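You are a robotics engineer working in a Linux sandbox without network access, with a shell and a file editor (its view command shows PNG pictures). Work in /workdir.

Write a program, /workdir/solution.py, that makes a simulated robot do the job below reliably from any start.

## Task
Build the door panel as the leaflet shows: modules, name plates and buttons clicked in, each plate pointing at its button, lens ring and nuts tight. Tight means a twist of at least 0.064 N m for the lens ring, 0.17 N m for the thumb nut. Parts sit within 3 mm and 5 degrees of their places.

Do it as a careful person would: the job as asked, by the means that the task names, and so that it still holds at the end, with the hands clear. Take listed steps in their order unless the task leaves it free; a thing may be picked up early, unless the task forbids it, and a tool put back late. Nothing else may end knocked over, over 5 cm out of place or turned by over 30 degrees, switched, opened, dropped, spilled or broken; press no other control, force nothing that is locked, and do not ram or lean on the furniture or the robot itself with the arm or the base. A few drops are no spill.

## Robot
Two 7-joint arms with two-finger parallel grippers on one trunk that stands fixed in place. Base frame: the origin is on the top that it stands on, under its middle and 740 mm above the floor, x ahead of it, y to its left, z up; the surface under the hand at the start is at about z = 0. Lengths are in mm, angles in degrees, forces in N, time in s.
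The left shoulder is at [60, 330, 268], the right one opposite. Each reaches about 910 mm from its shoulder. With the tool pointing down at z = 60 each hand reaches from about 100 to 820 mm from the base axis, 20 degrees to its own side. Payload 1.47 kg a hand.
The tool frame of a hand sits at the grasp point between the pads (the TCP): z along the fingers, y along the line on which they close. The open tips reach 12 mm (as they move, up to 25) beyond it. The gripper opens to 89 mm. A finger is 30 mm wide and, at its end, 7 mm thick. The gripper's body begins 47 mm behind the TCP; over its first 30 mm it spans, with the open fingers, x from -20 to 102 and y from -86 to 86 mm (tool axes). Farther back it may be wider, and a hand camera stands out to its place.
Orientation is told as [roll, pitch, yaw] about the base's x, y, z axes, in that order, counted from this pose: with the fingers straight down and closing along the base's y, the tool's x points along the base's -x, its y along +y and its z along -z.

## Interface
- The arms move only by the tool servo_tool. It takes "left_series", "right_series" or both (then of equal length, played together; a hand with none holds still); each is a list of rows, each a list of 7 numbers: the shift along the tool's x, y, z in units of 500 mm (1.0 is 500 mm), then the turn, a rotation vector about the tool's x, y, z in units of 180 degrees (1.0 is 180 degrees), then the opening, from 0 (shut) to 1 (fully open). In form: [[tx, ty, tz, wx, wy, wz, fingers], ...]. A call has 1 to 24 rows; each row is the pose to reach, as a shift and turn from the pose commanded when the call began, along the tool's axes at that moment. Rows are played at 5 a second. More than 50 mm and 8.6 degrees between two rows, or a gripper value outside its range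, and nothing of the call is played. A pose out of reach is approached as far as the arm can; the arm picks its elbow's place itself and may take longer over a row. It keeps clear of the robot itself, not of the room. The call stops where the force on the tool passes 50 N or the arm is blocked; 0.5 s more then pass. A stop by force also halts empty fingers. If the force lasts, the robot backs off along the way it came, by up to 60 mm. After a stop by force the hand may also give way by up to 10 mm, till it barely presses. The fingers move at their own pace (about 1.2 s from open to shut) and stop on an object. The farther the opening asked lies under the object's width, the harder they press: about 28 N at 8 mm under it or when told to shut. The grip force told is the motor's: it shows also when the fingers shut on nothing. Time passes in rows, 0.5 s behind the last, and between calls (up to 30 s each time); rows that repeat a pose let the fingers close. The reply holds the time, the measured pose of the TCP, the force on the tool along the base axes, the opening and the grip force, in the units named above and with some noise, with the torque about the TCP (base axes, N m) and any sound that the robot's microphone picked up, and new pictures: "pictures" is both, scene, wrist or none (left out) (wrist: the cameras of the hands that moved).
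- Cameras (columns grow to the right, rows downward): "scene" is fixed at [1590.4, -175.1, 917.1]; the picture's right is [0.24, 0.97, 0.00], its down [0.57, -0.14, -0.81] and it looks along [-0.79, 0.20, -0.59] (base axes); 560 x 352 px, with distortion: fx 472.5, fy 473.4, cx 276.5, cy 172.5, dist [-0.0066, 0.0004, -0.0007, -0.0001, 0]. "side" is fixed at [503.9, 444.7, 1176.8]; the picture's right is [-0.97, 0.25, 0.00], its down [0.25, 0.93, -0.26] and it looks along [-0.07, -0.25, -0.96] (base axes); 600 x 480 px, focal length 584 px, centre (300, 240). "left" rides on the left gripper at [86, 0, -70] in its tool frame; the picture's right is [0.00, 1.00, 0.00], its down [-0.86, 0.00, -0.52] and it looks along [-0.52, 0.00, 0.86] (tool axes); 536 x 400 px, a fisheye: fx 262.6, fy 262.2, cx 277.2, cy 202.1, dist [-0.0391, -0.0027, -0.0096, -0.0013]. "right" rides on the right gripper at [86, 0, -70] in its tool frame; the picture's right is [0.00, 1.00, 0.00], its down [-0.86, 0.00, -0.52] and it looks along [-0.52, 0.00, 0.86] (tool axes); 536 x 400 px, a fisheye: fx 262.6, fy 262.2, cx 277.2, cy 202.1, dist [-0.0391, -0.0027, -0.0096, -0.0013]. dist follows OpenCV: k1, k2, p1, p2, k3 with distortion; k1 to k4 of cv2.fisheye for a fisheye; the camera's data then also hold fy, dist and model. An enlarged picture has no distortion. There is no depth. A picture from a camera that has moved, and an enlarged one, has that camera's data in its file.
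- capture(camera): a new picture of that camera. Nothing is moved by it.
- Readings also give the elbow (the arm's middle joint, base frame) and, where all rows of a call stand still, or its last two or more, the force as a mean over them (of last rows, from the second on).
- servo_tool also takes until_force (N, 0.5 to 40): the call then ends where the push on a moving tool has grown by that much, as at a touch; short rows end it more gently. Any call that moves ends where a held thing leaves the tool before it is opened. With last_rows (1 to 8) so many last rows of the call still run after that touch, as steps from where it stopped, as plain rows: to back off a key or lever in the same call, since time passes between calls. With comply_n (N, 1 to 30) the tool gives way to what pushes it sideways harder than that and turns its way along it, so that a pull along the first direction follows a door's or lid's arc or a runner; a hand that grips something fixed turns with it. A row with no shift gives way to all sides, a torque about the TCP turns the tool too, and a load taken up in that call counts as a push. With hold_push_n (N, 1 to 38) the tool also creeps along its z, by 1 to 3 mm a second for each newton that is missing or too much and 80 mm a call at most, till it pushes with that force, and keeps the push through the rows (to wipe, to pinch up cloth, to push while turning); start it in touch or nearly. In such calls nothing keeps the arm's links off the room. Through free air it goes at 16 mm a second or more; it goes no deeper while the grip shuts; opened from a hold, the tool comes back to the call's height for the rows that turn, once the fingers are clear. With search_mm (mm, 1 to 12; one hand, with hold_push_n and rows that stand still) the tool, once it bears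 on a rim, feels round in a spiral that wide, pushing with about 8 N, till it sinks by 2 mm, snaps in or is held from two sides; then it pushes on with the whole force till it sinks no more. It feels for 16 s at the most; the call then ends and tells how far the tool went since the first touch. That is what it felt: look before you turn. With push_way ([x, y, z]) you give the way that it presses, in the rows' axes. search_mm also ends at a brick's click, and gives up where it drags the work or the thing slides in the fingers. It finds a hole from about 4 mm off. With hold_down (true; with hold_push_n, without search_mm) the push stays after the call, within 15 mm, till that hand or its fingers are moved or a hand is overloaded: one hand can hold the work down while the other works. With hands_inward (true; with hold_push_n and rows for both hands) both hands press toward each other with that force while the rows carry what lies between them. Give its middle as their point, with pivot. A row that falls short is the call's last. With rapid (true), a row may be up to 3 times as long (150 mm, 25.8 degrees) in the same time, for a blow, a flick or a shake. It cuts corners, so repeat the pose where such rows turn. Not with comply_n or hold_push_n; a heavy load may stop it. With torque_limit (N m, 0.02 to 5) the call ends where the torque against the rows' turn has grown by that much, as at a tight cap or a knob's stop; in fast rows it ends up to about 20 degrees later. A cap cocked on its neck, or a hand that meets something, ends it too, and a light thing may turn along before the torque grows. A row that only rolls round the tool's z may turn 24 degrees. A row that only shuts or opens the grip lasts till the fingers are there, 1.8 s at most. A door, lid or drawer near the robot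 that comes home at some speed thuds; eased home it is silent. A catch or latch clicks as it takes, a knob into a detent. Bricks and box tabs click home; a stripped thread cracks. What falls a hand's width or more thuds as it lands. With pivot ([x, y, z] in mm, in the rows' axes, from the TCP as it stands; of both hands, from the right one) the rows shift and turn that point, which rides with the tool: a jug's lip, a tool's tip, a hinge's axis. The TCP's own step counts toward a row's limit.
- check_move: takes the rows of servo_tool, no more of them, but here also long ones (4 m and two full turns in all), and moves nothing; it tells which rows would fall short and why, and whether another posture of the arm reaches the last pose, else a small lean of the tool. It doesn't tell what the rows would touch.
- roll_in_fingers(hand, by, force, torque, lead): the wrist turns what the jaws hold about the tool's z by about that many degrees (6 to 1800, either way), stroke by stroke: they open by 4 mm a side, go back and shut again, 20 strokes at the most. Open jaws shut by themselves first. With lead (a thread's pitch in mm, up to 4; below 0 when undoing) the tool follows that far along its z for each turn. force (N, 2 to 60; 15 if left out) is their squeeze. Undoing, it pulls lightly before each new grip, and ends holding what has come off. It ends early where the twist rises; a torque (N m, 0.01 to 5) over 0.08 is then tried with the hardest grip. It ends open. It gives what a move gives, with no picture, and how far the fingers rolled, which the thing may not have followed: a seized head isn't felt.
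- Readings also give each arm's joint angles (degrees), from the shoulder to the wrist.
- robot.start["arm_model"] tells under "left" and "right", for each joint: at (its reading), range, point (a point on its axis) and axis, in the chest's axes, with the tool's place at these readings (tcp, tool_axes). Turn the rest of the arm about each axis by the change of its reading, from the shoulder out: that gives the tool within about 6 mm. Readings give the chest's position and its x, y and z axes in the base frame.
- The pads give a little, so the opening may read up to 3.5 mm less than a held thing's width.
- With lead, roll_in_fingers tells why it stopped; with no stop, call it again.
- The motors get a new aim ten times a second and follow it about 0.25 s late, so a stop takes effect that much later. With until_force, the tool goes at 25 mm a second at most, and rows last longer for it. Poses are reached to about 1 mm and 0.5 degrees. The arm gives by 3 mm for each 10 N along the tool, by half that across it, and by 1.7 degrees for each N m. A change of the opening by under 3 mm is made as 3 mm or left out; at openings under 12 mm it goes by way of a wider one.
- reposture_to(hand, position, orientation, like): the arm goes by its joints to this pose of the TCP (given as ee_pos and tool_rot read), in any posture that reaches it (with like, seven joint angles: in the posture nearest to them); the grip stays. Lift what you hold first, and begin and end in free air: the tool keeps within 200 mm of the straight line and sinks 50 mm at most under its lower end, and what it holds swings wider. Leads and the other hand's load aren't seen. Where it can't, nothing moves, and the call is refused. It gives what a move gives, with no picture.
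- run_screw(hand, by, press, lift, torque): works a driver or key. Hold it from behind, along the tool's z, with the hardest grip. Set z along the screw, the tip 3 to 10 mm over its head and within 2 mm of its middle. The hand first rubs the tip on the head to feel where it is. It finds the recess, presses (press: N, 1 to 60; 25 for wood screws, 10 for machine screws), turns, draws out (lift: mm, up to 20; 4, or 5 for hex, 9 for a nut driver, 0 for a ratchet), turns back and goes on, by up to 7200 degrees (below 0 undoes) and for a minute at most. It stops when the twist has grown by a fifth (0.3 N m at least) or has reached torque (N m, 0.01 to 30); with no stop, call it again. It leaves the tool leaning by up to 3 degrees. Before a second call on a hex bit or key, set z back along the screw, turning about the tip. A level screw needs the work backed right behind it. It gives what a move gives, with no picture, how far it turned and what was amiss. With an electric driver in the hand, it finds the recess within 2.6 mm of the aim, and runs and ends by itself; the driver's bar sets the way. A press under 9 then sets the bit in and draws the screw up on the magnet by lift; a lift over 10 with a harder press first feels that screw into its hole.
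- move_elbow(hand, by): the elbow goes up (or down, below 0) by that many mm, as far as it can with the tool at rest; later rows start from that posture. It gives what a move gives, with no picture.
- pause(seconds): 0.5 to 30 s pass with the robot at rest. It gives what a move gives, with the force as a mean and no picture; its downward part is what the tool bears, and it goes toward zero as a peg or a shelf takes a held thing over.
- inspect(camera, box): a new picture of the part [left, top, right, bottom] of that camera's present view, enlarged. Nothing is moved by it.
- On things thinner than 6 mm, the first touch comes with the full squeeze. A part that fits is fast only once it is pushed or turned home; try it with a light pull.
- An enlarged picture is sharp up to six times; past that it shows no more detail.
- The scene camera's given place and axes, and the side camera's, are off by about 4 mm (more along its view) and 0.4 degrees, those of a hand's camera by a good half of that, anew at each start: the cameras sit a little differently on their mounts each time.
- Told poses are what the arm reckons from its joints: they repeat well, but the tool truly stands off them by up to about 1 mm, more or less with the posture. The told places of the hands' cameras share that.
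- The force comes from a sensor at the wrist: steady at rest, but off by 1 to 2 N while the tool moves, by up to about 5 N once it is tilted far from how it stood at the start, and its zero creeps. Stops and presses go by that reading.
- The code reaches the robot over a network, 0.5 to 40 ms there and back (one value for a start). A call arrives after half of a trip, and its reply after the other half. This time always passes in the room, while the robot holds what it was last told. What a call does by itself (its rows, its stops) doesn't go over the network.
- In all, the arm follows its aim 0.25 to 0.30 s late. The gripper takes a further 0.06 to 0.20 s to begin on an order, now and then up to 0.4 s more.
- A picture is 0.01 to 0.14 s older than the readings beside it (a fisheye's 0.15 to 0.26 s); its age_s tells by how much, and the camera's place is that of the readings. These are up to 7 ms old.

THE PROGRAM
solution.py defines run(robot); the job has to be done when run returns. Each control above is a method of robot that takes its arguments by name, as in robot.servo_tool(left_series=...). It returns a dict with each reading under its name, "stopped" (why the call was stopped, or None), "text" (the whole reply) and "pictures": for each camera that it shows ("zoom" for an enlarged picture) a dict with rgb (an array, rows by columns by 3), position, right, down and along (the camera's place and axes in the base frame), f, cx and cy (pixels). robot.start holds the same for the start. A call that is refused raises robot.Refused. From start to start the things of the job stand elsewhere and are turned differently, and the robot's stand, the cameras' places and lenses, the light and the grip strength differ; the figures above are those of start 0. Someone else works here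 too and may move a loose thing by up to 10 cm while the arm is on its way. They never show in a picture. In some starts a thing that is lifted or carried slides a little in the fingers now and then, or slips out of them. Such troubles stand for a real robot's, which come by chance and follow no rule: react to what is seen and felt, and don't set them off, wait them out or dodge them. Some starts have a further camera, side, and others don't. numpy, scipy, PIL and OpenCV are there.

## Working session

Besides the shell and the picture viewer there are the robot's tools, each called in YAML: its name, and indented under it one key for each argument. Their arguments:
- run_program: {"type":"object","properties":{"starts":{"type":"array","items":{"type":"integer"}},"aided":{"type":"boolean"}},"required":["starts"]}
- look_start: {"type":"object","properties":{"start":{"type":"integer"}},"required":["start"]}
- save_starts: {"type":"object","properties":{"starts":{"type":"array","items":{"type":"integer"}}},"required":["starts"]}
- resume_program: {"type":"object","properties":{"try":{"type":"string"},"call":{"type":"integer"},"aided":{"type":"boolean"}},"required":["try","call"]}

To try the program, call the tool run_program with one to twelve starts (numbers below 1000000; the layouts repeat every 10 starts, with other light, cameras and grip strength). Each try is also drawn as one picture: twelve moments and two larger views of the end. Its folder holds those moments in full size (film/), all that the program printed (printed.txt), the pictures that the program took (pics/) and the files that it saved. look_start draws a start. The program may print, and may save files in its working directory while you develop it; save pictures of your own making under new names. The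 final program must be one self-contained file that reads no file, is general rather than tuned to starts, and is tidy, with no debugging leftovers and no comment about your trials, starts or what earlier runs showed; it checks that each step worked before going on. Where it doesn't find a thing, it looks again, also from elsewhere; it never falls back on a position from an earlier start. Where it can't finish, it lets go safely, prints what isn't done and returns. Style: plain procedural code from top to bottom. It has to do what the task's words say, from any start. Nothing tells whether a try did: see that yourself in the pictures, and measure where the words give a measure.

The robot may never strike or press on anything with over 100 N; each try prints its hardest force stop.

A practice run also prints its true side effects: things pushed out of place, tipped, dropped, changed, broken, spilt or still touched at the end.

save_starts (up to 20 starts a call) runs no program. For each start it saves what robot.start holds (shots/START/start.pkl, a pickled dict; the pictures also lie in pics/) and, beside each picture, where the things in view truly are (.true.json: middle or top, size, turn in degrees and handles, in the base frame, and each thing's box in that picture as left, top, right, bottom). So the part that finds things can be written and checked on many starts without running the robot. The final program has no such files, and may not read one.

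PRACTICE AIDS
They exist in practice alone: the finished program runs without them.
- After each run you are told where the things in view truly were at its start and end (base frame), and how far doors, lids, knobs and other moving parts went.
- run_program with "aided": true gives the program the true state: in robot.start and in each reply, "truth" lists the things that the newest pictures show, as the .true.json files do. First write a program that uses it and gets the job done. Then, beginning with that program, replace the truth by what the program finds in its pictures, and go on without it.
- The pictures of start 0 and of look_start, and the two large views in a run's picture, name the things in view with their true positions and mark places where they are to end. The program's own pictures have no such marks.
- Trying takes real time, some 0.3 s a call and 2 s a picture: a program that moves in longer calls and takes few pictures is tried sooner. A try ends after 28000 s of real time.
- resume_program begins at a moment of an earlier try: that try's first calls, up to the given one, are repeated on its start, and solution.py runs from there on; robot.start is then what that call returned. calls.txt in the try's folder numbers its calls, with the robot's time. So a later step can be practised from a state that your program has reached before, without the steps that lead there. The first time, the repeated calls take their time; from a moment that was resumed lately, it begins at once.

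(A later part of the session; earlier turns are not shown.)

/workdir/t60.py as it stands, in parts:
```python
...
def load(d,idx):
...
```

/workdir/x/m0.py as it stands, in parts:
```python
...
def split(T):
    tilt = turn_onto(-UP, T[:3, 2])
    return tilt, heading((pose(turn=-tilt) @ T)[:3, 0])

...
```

run_program:
  starts: [170,171,172,173,174,175,176,177,178,179]

```text
start 170: the program ran to its end; ended at 2103 s after 1093 calls; force stops 0; side effects: none; picture: runs/046_start170/film.png
truly, at the start (base frame, mm): side rail middle [494.0, 70.0, 23.0], turned 135.0 degrees; end block middle [174.0, 449.0, 10.0], turned -173.0 degrees; side rail middle [603.0, 110.0, 20.0], turned 147.0 degrees; end block middle [403.0, 329.0, 10.0], turned -125.0 degrees; camera module middle [550.0, -263.0, 24.0], turned -177.0 degrees; speaker module middle [724.0, -294.0, 19.0], turned 144.0 degrees; reader module middle [625.0, -130.0, 23.0], turned 138.0 degrees; lens ring middle [718.0, -204.0, 14.0], turned 111.0 degrees; white name plate middle [146.0, 178.0, 16.0], turned 90.0 degrees; call button middle [300.0, 153.0, 16.0], turned 153.0 degrees; yellow name plate middle [237.0, 131.0, 16.0], turned 135.0 degrees; call button middle [244.0, 186.0, 16.0], turned 96.0 degrees; green name plate middle [85.0, 6.0, 8.0], turned 23.0 degrees; call button middle [167.0, 259.0, 16.0], turned -46.0 degrees; thumb nut middle [211.0, 317.0, 16.0], turned -88.0 degrees; thumb nut middle [236.0, 356.0, 16.0], turned 149.0 degrees
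truly, at the end (base frame, mm): side rail middle [400.0, -25.0, 53.0], turned 135.0 degrees; end block middle [523.0, -99.0, 48.0], turned -45.0 degrees; side rail middle [449.0, 24.0, 53.0], turned -45.0 degrees; end block middle [325.0, 98.0, 48.0], turned 135.0 degrees; camera module middle [496.0, -72.0, 38.0], turned 134.0 degrees; speaker module middle [459.0, -35.0, 35.0], turned -45.0 degrees; reader module middle [428.0, -5.0, 35.0], turned 135.0 degrees; lens ring middle [496.0, -72.0, 56.0], turned 159.0 degrees; white name plate middle [405.0, 34.0, 46.0], turned 136.0 degrees; call button middle [361.0, 38.0, 46.0], turned 74.0 degrees; yellow name plate middle [381.0, 58.0, 46.0], turned 135.0 degrees; call button middle [337.0, 62.0, 46.0], turned -35.0 degrees; green name plate middle [357.0, 82.0, 46.0], turned 135.0 degrees; call button middle [385.0, 14.0, 46.0], turned 22.0 degrees; thumb nut middle [323.0, 101.0, 66.0], turned -177.0 degrees; thumb nut middle [526.0, -102.0, 66.0], turned -85.0 degrees
Trying again: the speaker does not go in
Trying again: the speaker does not go in
Trying again: the speaker does not seem to be in its seat
Trying again: the nut slipped out of the fingers

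start 171: the program ran to its end; ended at 1610 s after 815 calls; force stops 0; side effects: none; picture: runs/046_start171/film.png
truly, at the start (base frame, mm): side rail middle [494.0, 70.0, 23.0], turned 135.0 degrees; end block middle [410.0, 304.0, 16.0], turned 123.0 degrees; side rail middle [610.0, 72.0, 23.0], turned -26.0 degrees; end block middle [291.0, 303.0, 18.0], turned 135.0 degrees; camera module middle [580.0, -191.0, 26.0], turned 135.0 degrees; speaker module middle [500.0, -300.0, 15.0], turned 2.0 degrees; reader module middle [641.0, -119.0, 23.0], turned -149.0 degrees; lens ring middle [701.0, -214.0, 14.0], turned -59.0 degrees; white name plate middle [65.0, 210.0, 9.0], turned 65.0 degrees; call button middle [290.0, 167.0, 16.0], turned 42.0 degrees; yellow name plate middle [237.0, 131.0, 16.0], turned 135.0 degrees; call button middle [242.0, 257.0, 16.0], turned -54.0 degrees; green name plate middle [194.0, 173.0, 16.0], turned 135.0 degrees; call button middle [151.0, 269.0, 16.0], turned -112.0 degrees; thumb nut middle [228.0, 313.0, 16.0], turned -117.0 degrees; thumb nut middle [258.0, 415.0, 11.0], turned -141.0 degrees
truly, at the end (base frame, mm): side rail middle [400.0, -26.0, 53.0], turned 135.0 degrees; end block middle [523.0, -99.0, 48.0], turned -45.0 degrees; side rail middle [449.0, 25.0, 53.0], turned -45.0 degrees; end block middle [326.0, 98.0, 48.0], turned 135.0 degrees; camera module middle [496.0, -72.0, 38.0], turned 134.0 degrees; speaker module middle [459.0, -35.0, 35.0], turned -45.0 degrees; reader module middle [428.0, -4.0, 35.0], turned 135.0 degrees; lens ring middle [496.0, -72.0, 56.0], turned 159.0 degrees; white name plate middle [405.0, 34.0, 46.0], turned 135.0 degrees; call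 button middle [361.0, 38.0, 46.0], turned 52.0 degrees; yellow name plate middle [381.0, 58.0, 46.0], turned 134.0 degrees; call button middle [385.0, 14.0, 46.0], turned -42.0 degrees; green name plate middle [357.0, 82.0, 46.0], turned 135.0 degrees; call button middle [337.0, 62.0, 46.0], turned -153.0 degrees; thumb nut middle [323.0, 101.0, 66.0], turned -139.0 degrees; thumb nut middle [526.0, -102.0, 66.0], turned 103.0 degrees
Trying again: the fingers did not close on the button

start 172: the program ran to its end; ended at 1338 s after 664 calls; force stops 0; side effects: none; picture: runs/046_start172/film.png
truly, at the start (base frame, mm): side rail middle [494.0, 70.0, 23.0], turned 135.0 degrees; end block middle [477.0, 153.0, 18.0], turned -142.0 degrees; side rail middle [649.0, 69.0, 15.0], turned -40.0 degrees; end block middle [291.0, 303.0, 18.0], turned 135.0 degrees; camera module middle [578.0, -223.0, 26.0], turned -39.0 degrees; speaker module middle [608.0, -330.0, 20.0], turned 145.0 degrees; reader module middle [697.0, -91.0, 23.0], turned -168.0 degrees; lens ring middle [693.0, -198.0, 14.0], turned 25.0 degrees; white name plate middle [105.0, 186.0, 13.0], turned 90.0 degrees; call button middle [283.0, 177.0, 16.0], turned 135.0 degrees; yellow name plate middle [237.0, 131.0, 16.0], turned 135.0 degrees; call button middle [240.0, 219.0, 16.0], turned 135.0 degrees; green name plate middle [194.0, 173.0, 16.0], turned 135.0 degrees; call button middle [163.0, 258.0, 16.0], turned 59.0 degrees; thumb nut middle [201.0, 324.0, 16.0], turned 128.0 degrees; thumb nut middle [391.0, 310.0, 9.0], turned -63.0 degrees
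truly, at the end (base frame, mm): side rail middle [400.0, -26.0, 53.0], turned 135.0 degrees; end block middle [523.0, -98.0, 48.0], turned -45.0 degrees; side rail middle [450.0, 24.0, 53.0], turned -45.0 degrees; end block middle [325.0, 98.0, 48.0], turned 135.0 degrees; camera module middle [496.0, -72.0, 38.0], turned -46.0 degrees; speaker module middle [459.0, -35.0, 35.0], turned 134.0 degrees; reader module middle [428.0, -4.0, 35.0], turned 135.0 degrees; lens ring middle [496.0, -72.0, 56.0], turned 27.0 degrees; white name plate middle [405.0, 34.0, 46.0], turned 135.0 degrees; call button middle [337.0, 62.0, 46.0], turned 133.0 degrees; yellow name plate middle [381.0, 58.0, 46.0], turned 135.0 degrees; call button middle [361.0, 38.0, 46.0], turned 146.0 degrees; green name plate middle [357.0, 82.0, 46.0], turned 135.0 degrees; call button middle [385.0, 14.0, 46.0], turned 168.0 degrees; thumb nut middle [322.0, 101.0, 66.0], turned 36.0 degrees; thumb nut middle [526.0, -102.0, 66.0], turned -166.0 degrees
Trying again: the fingers met something on the way to the nut

start 173: the program ran to its end; ended at 1718 s after 851 calls; force stops 0; side effects: none; picture: runs/046_start173/film.png
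truly, at the start (base frame, mm): side rail middle [582.0, 101.0, 15.0], turned 139.0 degrees; end block middle [246.0, 413.0, 10.0], turned 46.0 degrees; side rail middle [482.0, 53.0, 23.0], turned 107.0 degrees; end block middle [412.0, 227.0, 16.0], turned 124.0 degrees; camera module middle [552.0, -286.0, 26.0], turned 154.0 degrees; speaker module middle [592.0, -369.0, 21.0], turned -137.0 degrees; reader module middle [645.0, -102.0, 23.0], turned -176.0 degrees; lens ring middle [671.0, -196.0, 14.0], turned -54.0 degrees; white name plate middle [52.0, 157.0, 9.0], turned 146.0 degrees; call button middle [272.0, 146.0, 16.0], turned -51.0 degrees; yellow name plate middle [202.0, 95.0, 16.0], turned 135.0 degrees; call button middle [206.0, 156.0, 16.0], turned -38.0 degrees; green name plate middle [159.0, 138.0, 16.0], turned 135.0 degrees; call button middle [160.0, 191.0, 16.0], turned -155.0 degrees; thumb nut middle [216.0, 255.0, 16.0], turned 10.0 degrees; thumb nut middle [199.0, 354.0, 9.0], turned -68.0 degrees
truly, at the end (base frame, mm): side rail middle [414.0, -11.0, 53.0], turned -45.0 degrees; end block middle [290.0, 63.0, 48.0], turned 135.0 degrees; side rail middle [364.0, -61.0, 53.0], turned 135.0 degrees; end block middle [487.0, -135.0, 48.0], turned -45.0 degrees; camera module middle [460.0, -107.0, 38.0], turned 134.0 degrees; speaker module middle [423.0, -70.0, 35.0], turned 135.0 degrees; reader module middle [392.0, -39.0, 35.0], turned 135.0 degrees; lens ring middle [460.0, -107.0, 56.0], turned 110.0 degrees; white name plate middle [369.0, -1.0, 46.0], turned 135.0 degrees; call button middle [302.0, 27.0, 46.0], turned -53.0 degrees; yellow name plate middle [345.0, 23.0, 46.0], turned 136.0 degrees; call button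 middle [350.0, -21.0, 46.0], turned -18.0 degrees; green name plate middle [321.0, 47.0, 46.0], turned 135.0 degrees; call button middle [326.0, 3.0, 46.0], turned 72.0 degrees; thumb nut middle [287.0, 66.0, 66.0], turned 9.0 degrees; thumb nut middle [490.0, -137.0, 66.0], turned -166.0 degrees
Trying again: the fingers did not close on the speaker
solution.py:1169: RuntimeWarning: overflow encountered in multiply
  return cv2.distanceTransform(1 - covered, cv2.DIST_L2, 5) * CELL <= margin

start 174: the program ran to its end; ended at 1461 s after 744 calls; force stops 0; side effects: none; picture: runs/046_start174/film.png
truly, at the start (base frame, mm): side rail middle [494.0, -1.0, 23.0], turned 135.0 degrees; end block middle [416.0, 234.0, 10.0], turned 46.0 degrees; side rail middle [611.0, 17.0, 21.0], turned 127.0 degrees; end block middle [307.0, 275.0, 18.0], turned -82.0 degrees; camera module middle [578.0, -311.0, 26.0], turned -150.0 degrees; speaker module middle [484.0, -431.0, 15.0], turned -71.0 degrees; reader module middle [647.0, -148.0, 23.0], turned -81.0 degrees; lens ring middle [708.0, -224.0, 14.0], turned -56.0 degrees; white name plate middle [67.0, 72.0, 8.0], turned -141.0 degrees; call button middle [294.0, 132.0, 16.0], turned 146.0 degrees; yellow name plate middle [237.0, 60.0, 16.0], turned 135.0 degrees; call button middle [252.0, 153.0, 16.0], turned -149.0 degrees; green name plate middle [194.0, 103.0, 16.0], turned 135.0 degrees; call button middle [166.0, 200.0, 16.0], turned 14.0 degrees; thumb nut middle [210.0, 264.0, 16.0], turned -96.0 degrees; thumb nut middle [182.0, 314.0, 8.0], turned -31.0 degrees
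truly, at the end (base frame, mm): side rail middle [400.0, -96.0, 53.0], turned 135.0 degrees; end block middle [326.0, 27.0, 48.0], turned 135.0 degrees; side rail middle [449.0, -47.0, 53.0], turned -45.0 degrees; end block middle [523.0, -169.0, 48.0], turned -45.0 degrees; camera module middle [496.0, -143.0, 38.0], turned 134.0 degrees; speaker module middle [459.0, -106.0, 35.0], turned 135.0 degrees; reader module middle [427.0, -75.0, 35.0], turned -45.0 degrees; lens ring middle [496.0, -143.0, 56.0], turned 163.0 degrees; white name plate middle [405.0, -37.0, 46.0], turned 135.0 degrees; call button middle [337.0, -8.0, 46.0], turned 175.0 degrees; yellow name plate middle [381.0, -13.0, 46.0], turned 136.0 degrees; call button middle [361.0, -32.0, 46.0], turned -125.0 degrees; green name plate middle [356.0, 11.0, 46.0], turned 136.0 degrees; call button middle [385.0, -56.0, 46.0], turned 58.0 degrees; thumb nut middle [322.0, 31.0, 66.0], turned 174.0 degrees; thumb nut middle [526.0, -173.0, 66.0], turned -89.0 degrees
Trying again: the fingers did not close on the yellow plate

start 175: the program ran to its end; ended at 1565 s after 826 calls; force stops 0; side effects: none; picture: runs/046_start175/film.png
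truly, at the start (base frame, mm): side rail middle [421.0, 149.0, 23.0], turned -54.0 degrees; end block middle [441.0, 266.0, 16.0], turned 133.0 degrees; side rail middle [541.0, 124.0, 23.0], turned -40.0 degrees; end block middle [212.0, 454.0, 10.0], turned 86.0 degrees; camera module middle [531.0, -321.0, 18.0], turned 139.0 degrees; speaker module middle [684.0, -264.0, 23.0], turned -127.0 degrees; reader module middle [662.0, -114.0, 23.0], turned 132.0 degrees; lens ring middle [728.0, -177.0, 14.0], turned 135.0 degrees; white name plate middle [126.0, 209.0, 16.0], turned 32.0 degrees; call button middle [285.0, 230.0, 16.0], turned -9.0 degrees; yellow name plate middle [237.0, 131.0, 16.0], turned 135.0 degrees; call button middle [240.0, 219.0, 16.0], turned 135.0 degrees; green name plate middle [165.0, 185.0, 16.0], turned -68.0 degrees; call button middle [223.0, 266.0, 16.0], turned 148.0 degrees; thumb nut middle [223.0, 329.0, 16.0], turned 135.0 degrees; thumb nut middle [308.0, 420.0, 8.0], turned -113.0 degrees
truly, at the end (base frame, mm): side rail middle [399.0, -25.0, 53.0], turned 135.0 degrees; end block middle [523.0, -99.0, 48.0], turned -45.0 degrees; side rail middle [449.0, 25.0, 53.0], turned -45.0 degrees; end block middle [325.0, 98.0, 48.0], turned 135.0 degrees; camera module middle [496.0, -72.0, 38.0], turned 134.0 degrees; speaker module middle [459.0, -35.0, 36.0], turned 135.0 degrees; reader module middle [427.0, -4.0, 35.0], turned 135.0 degrees; lens ring middle [496.0, -72.0, 56.0], turned -134.0 degrees; white name plate middle [404.0, 34.0, 46.0], turned 135.0 degrees; call button middle [337.0, 63.0, 46.0], turned 35.0 degrees; yellow name plate middle [380.0, 58.0, 46.0], turned 135.0 degrees; call button middle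 [361.0, 39.0, 46.0], turned 104.0 degrees; green name plate middle [356.0, 82.0, 46.0], turned 136.0 degrees; call button middle [385.0, 15.0, 46.0], turned 120.0 degrees; thumb nut middle [322.0, 102.0, 66.0], turned 88.0 degrees; thumb nut middle [526.0, -102.0, 66.0], turned 169.0 degrees

start 176: the program ran to its end; ended at 1560 s after 794 calls; force stops 0; side effects: none; picture: runs/046_start176/film.png
truly, at the start (base frame, mm): side rail middle [333.0, 146.0, 23.0], turned 138.0 degrees; end block middle [350.0, 321.0, 10.0], turned -137.0 degrees; side rail middle [641.0, -44.0, 23.0], turned -76.0 degrees; end block middle [500.0, 155.0, 13.0], turned -146.0 degrees; camera module middle [458.0, -393.0, 18.0], turned -147.0 degrees; speaker module middle [791.0, -363.0, 15.0], turned -176.0 degrees; reader module middle [640.0, -227.0, 23.0], turned 91.0 degrees; lens ring middle [728.0, -247.0, 14.0], turned 135.0 degrees; white name plate middle [139.0, 145.0, 16.0], turned -43.0 degrees; call button middle [283.0, 106.0, 16.0], turned 135.0 degrees; yellow name plate middle [237.0, 60.0, 16.0], turned 135.0 degrees; call button middle [240.0, 149.0, 16.0], turned 135.0 degrees; green name plate middle [182.0, 93.0, 16.0], turned -103.0 degrees; call button middle [180.0, 208.0, 16.0], turned -148.0 degrees; thumb nut middle [223.0, 258.0, 16.0], turned 135.0 degrees; thumb nut middle [196.0, 317.0, 8.0], turned 117.0 degrees
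truly, at the end (base frame, mm): side rail middle [399.0, -95.0, 53.0], turned 135.0 degrees; end block middle [523.0, -169.0, 48.0], turned -45.0 degrees; side rail middle [449.0, -47.0, 53.0], turned -45.0 degrees; end block middle [325.0, 27.0, 48.0], turned 135.0 degrees; camera module middle [496.0, -142.0, 39.0], turned 135.0 degrees; speaker module middle [459.0, -106.0, 35.0], turned 135.0 degrees; reader module middle [427.0, -75.0, 35.0], turned -45.0 degrees; lens ring middle [495.0, -142.0, 56.0], turned 125.0 degrees; white name plate middle [405.0, -37.0, 46.0], turned 135.0 degrees; call button middle [337.0, -8.0, 46.0], turned 163.0 degrees; yellow name plate middle [381.0, -13.0, 46.0], turned 135.0 degrees; call button middle [361.0, -32.0, 46.0], turned 147.0 degrees; green name plate middle [357.0, 11.0, 46.0], turned 135.0 degrees; call button middle [385.0, -56.0, 46.0], turned -147.0 degrees; thumb nut middle [322.0, 31.0, 66.0], turned 103.0 degrees; thumb nut middle [526.0, -173.0, 66.0], turned -119.0 degrees
Trying again: the block does not seem to be in its seat
Trying again: the nut slipped out of the fingers

start 177: the program ran to its end; ended at 1545 s after 681 calls; force stops 0; side effects: none; picture: runs/046_start177/film.png
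truly, at the start (base frame, mm): side rail middle [494.0, 70.0, 23.0], turned 135.0 degrees; end block middle [444.0, 246.0, 18.0], turned -61.0 degrees; side rail middle [572.0, 110.0, 23.0], turned 112.0 degrees; end block middle [291.0, 303.0, 18.0], turned 135.0 degrees; camera module middle [580.0, -191.0, 26.0], turned 135.0 degrees; speaker module middle [635.0, -242.0, 23.0], turned -100.0 degrees; reader module middle [753.0, -88.0, 23.0], turned 122.0 degrees; lens ring middle [690.0, -161.0, 14.0], turned 45.0 degrees; white name plate middle [69.0, 124.0, 8.0], turned 36.0 degrees; call button middle [271.0, 182.0, 16.0], turned -165.0 degrees; yellow name plate middle [293.0, 141.0, 16.0], turned -70.0 degrees; call button middle [240.0, 219.0, 16.0], turned 135.0 degrees; green name plate middle [182.0, 182.0, 16.0], turned 63.0 degrees; call button middle [203.0, 291.0, 16.0], turned -154.0 degrees; thumb nut middle [221.0, 344.0, 16.0], turned 45.0 degrees; thumb nut middle [243.0, 382.0, 16.0], turned -15.0 degrees
truly, at the end (base frame, mm): side rail middle [399.0, -26.0, 53.0], turned 135.0 degrees; end block middle [326.0, 98.0, 48.0], turned 135.0 degrees; side rail middle [449.0, 24.0, 53.0], turned -45.0 degrees; end block middle [523.0, -99.0, 48.0], turned -45.0 degrees; camera module middle [496.0, -72.0, 38.0], turned 134.0 degrees; speaker module middle [459.0, -35.0, 35.0], turned 135.0 degrees; reader module middle [428.0, -4.0, 35.0], turned -45.0 degrees; lens ring middle [496.0, -72.0, 56.0], turned 75.0 degrees; white name plate middle [405.0, 34.0, 46.0], turned 135.0 degrees; call button middle [361.0, 38.0, 46.0], turned -175.0 degrees; yellow name plate middle [381.0, 58.0, 46.0], turned 135.0 degrees; call button middle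 [385.0, 14.0, 46.0], turned 88.0 degrees; green name plate middle [356.0, 82.0, 46.0], turned 135.0 degrees; call button middle [337.0, 63.0, 46.0], turned -143.0 degrees; thumb nut middle [322.0, 102.0, 66.0], turned -87.0 degrees; thumb nut middle [526.0, -102.0, 66.0], turned -145.0 degrees

start 178: the program ran to its end; ended at 1996 s after 1169 calls; force stops 0; side effects: none; picture: runs/046_start178/film.png
truly, at the start (base frame, mm): side rail middle [733.0, -108.0, 23.0], turned 134.0 degrees; end block middle [398.0, 270.0, 18.0], turned 36.0 degrees; side rail middle [804.0, -56.0, 7.0], turned -45.0 degrees; end block middle [25.0, 134.0, 10.0], turned 43.0 degrees; camera module middle [588.0, -265.0, 26.0], turned -108.0 degrees; speaker module middle [654.0, -258.0, 23.0], turned 137.0 degrees; reader module middle [661.0, -110.0, 23.0], turned 135.0 degrees; lens ring middle [711.0, -164.0, 14.0], turned 44.0 degrees; white name plate middle [106.0, 48.0, 8.0], turned -45.0 degrees; call button middle [280.0, 199.0, 16.0], turned 14.0 degrees; yellow name plate middle [237.0, 131.0, 16.0], turned 135.0 degrees; call button middle [240.0, 219.0, 16.0], turned 135.0 degrees; green name plate middle [194.0, 173.0, 16.0], turned 135.0 degrees; call button middle [167.0, 280.0, 16.0], turned -36.0 degrees; thumb nut middle [212.0, 332.0, 16.0], turned -137.0 degrees; thumb nut middle [245.0, 421.0, 8.0], turned -88.0 degrees
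truly, at the end (base frame, mm): side rail middle [399.0, -25.0, 53.0], turned 135.0 degrees; end block middle [325.0, 99.0, 48.0], turned 135.0 degrees; side rail middle [449.0, 24.0, 53.0], turned -45.0 degrees; end block middle [523.0, -99.0, 48.0], turned -45.0 degrees; camera module middle [496.0, -72.0, 38.0], turned -45.0 degrees; speaker module middle [459.0, -35.0, 35.0], turned 135.0 degrees; reader module middle [428.0, -4.0, 35.0], turned 135.0 degrees; lens ring middle [496.0, -72.0, 56.0], turned 91.0 degrees; white name plate middle [405.0, 34.0, 46.0], turned 135.0 degrees; call button middle [361.0, 38.0, 46.0], turned -81.0 degrees; yellow name plate middle [381.0, 58.0, 46.0], turned 136.0 degrees; call button middle [337.0, 62.0, 46.0], turned 37.0 degrees; green name plate middle [357.0, 82.0, 46.0], turned 134.0 degrees; call button middle [385.0, 14.0, 46.0], turned 16.0 degrees; thumb nut middle [322.0, 101.0, 66.0], turned 173.0 degrees; thumb nut middle [526.0, -102.0, 66.0], turned -112.0 degrees
Trying again: the reader did not click in
Trying again: the reader did not click in
Trying again: the rail does not seem to be in its seat

start 179: the program ran to its end; ended at 1761 s after 916 calls; force stops 0; side effects: none; picture: runs/046_start179/film.png
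truly, at the start (base frame, mm): side rail middle [494.0, 0.0, 23.0], turned 135.0 degrees; end block middle [403.0, 152.0, 18.0], turned -57.0 degrees; side rail middle [634.0, 16.0, 20.0], turned -60.0 degrees; end block middle [375.0, 252.0, 17.0], turned 167.0 degrees; camera module middle [601.0, -271.0, 26.0], turned -95.0 degrees; speaker module middle [685.0, -437.0, 15.0], turned -50.0 degrees; reader module middle [749.0, -152.0, 23.0], turned -77.0 degrees; lens ring middle [716.0, -257.0, 14.0], turned 22.0 degrees; white name plate middle [101.0, 193.0, 12.0], turned 77.0 degrees; call button middle [285.0, 127.0, 16.0], turned -154.0 degrees; yellow name plate middle [237.0, 60.0, 16.0], turned 135.0 degrees; call button middle [220.0, 161.0, 16.0], turned -171.0 degrees; green name plate middle [103.0, -15.0, 8.0], turned -16.0 degrees; call button middle [193.0, 221.0, 16.0], turned -114.0 degrees; thumb nut middle [223.0, 258.0, 16.0], turned 135.0 degrees; thumb nut middle [207.0, 390.0, 8.0], turned 118.0 degrees
truly, at the end (base frame, mm): side rail middle [399.0, -96.0, 53.0], turned 135.0 degrees; end block middle [325.0, 27.0, 48.0], turned 135.0 degrees; side rail middle [449.0, -47.0, 53.0], turned -45.0 degrees; end block middle [523.0, -170.0, 48.0], turned -45.0 degrees; camera module middle [496.0, -143.0, 38.0], turned 135.0 degrees; speaker module middle [459.0, -106.0, 35.0], turned -45.0 degrees; reader module middle [428.0, -75.0, 35.0], turned -45.0 degrees; lens ring middle [496.0, -143.0, 56.0], turned -137.0 degrees; white name plate middle [405.0, -37.0, 46.0], turned 135.0 degrees; call button middle [361.0, -32.0, 46.0], turned -154.0 degrees; yellow name plate middle [381.0, -13.0, 46.0], turned 136.0 degrees; call button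 middle [337.0, -8.0, 46.0], turned -57.0 degrees; green name plate middle [357.0, 11.0, 46.0], turned 135.0 degrees; call button middle [385.0, -57.0, 46.0], turned -111.0 degrees; thumb nut middle [322.0, 31.0, 66.0], turned 105.0 degrees; thumb nut middle [526.0, -173.0, 66.0], turned 49.0 degrees
Trying again: the fingers met something on the way to the speaker
Trying again: the speaker is not where it was
Trying again: the button slipped out of the fingers
Trying again: the nut slipped out of the fingers
```

```bash
cd /workdir; ls runs/046_start170 runs/046_start170/film; ls runs/046_start170/pics | wc -l; ls runs/046_start170/pics | head -5; cat runs/046_start170/printed.txt; awk '{print $4}' runs/046_start170/calls.txt | sort | uniq -c
```

```text
runs/046_start170:
calls.txt
film
film.png
pics
printed.txt
solution.py

runs/046_start170/film:
00_0s.png
01_47s.png
02_100s.png
03_160s.png
04_301s.png
05_470s.png
06_643s.png
07_869s.png
08_1088s.png
09_1342s.png
10_1723s.png
11_2103s.png
416
000_left.json
000_left.png
000_right.json
000_right.png
000_scene.json
Trying again: the speaker does not go in
Trying again: the speaker does not go in
Trying again: the speaker does not seem to be in its seat
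Trying again: the nut slipped out of the fingers
    209 check_move
    204 inspect
     39 reposture_to
     10 roll_in_fingers
    631 servo_tool
```

View /workdir/runs/046_start178/film.png

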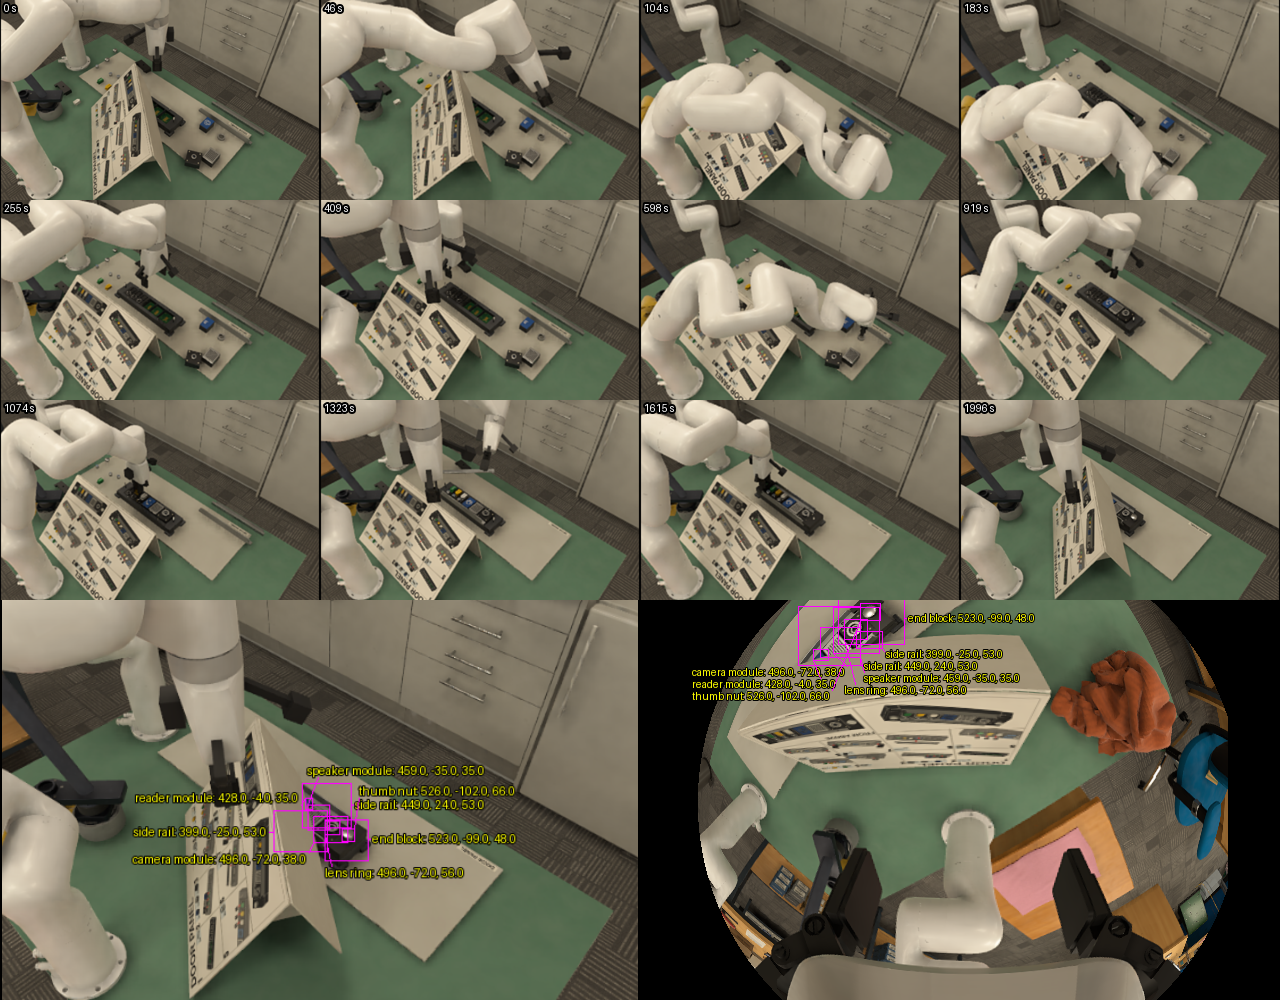

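```bash
cd /workdir; cmp solution.py old/sol_046.py && echo same; ls runs/046_start170/pics | grep -v json | sed -n '5,8p'; python3 - <<'E'
import glob,json,cv2,numpy as np,re
d='runs/046_start170'
calls=[l.split() for l in open(d+'/calls.txt') if l.split() and l.split()[0].isdigit()]
times=[float(c[1]) for c in calls if c[3]=='inspect']
P=[p for p in sorted(glob.glob(d+'/pics/*.png')) if '/000_' not in p]
print(len(P),len(times),json.load(open(P[0][:-3]+'json')).keys())
sel=[(t,p) for t,p in zip(times,P) if 330<t<1100]
print([(round(t),np.round(json.load(open(p[:-3]+'json'))['position']).astype(int).tolist()) for t,p in sel])
E
```

```text
same
010_zoom.png
014_zoom.png
017_zoom.png
020_zoom.png
204 204 dict_keys(['position', 'right', 'down', 'along', 'f', 'cx', 'cy', 'age_s'])
[(333, [676, -112, 207]), (348, [732, -216, 166]), (358, [651, 97, 249]), (359, [557, 14, 229]), (375, [298, 62, 193]), (375, [195, 6, 164]), (393, [124, -18, 210]), (393, [214, 11, 164]), (418, [445, 334, 210]), (439, [512, 401, 165]), (450, [190, 94, 191]), (450, [277, 174, 166]), (472, [343, 308, 165]), (473, [268, 198, 164]), (496, [230, 525, 193]), (496, [124, 581, 165]), (522, [830, -190, 210]), (546, [809, -98, 208]), (561, [800, -121, 209]), (561, [749, -44, 209]), (574, [454, 58, 211]), (578, [361, 9, 192]), (579, [473, 159, 190]), (592, [338, 125, 210]), (595, [275, 188, 166]), (606, [654, -268, 188]), (608, [572, -148, 149]), (618, [572, -148, 149]), (620, [557, -132, 203]), (622, [780, -339, 207]), (625, [500, -75, 193]), (627, [500, -75, 193]), (629, [500, -75, 192]), (631, [500, -75, 192]), (643, [500, -76, 192]), (645, [500, -76, 192]), (648, [282, 276, 200]), (650, [441, 202, 176]), (652, [538, -110, 150]), (653, [538, -110, 150]), (664, [537, -111, 150]), (666, [537, -111, 150]),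 (696, [536, -110, 151]), (699, [536, -110, 151]), (708, [430, 207, 164]), (710, [258, 289, 199]), (712, [521, -95, 172]), (751, [521, -95, 172]), (753, [519, -96, 195]), (776, [498, -2, 246]), (790, [430, 9, 246]), (814, [474, -79, 248]), (817, [330, -95, 469]), (819, [441, -11, 470]), (822, [453, -202, 468]), (824, [186, 16, 470]), (831, [336, 134, 470]), (843, [257, 54, 469]), (843, [329, 536, 468]), (854, [398, 350, 470]), (877, [421, 237, 470]), (886, [522, 128, 470]), (886, [342, -139, 468]), (895, [583, -253, 469]), (908, [590, -4, 468]), (919, [673, -241, 468]), (919, [650, -130, 469]), (997, [675, -241, 468]), (1001, [457, 55, 214]), (1012, [364, 6, 197]), (1012, [550, -57, 250]), (1028, [574, -198, 208]), (1040, [431, -3, 251]), (1049, [375, 53, 252]), (1049, [465, 129, 207]), (1070, [499, -6, 260])]
```

```bash
cd /workdir; python3 - <<'E'
import glob,json,cv2,numpy as np,re
d='runs/046_start170'
calls=[l.split() for l in open(d+'/calls.txt') if l.split() and l.split()[0].isdigit()]
times=[float(c[1]) for c in calls if c[3]=='inspect']
P=[p for p in sorted(glob.glob(d+'/pics/*.png')) if '/000_' not in p]
sel=[(t,p) for t,p in zip(times,P) if round(t) in (606,608,618,622,625,627,631,643,648,652,653,664,696,708,712,751,753,776,790,814)]
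ims=[]
for t,p in sel[:20]:
    im=cv2.resize(cv2.imread(p),(300,300)); cv2.putText(im,str(round(t)),(4,22),0,.8,(0,255,255),2); ims.append(im)
ims+= [0*ims[0]]*(20-len(ims))
cv2.imwrite('v/c170.png',np.vstack([np.hstack(ims[k:k+5]) for k in range(0,20,5)]))
E
```

```text
(no output)
```

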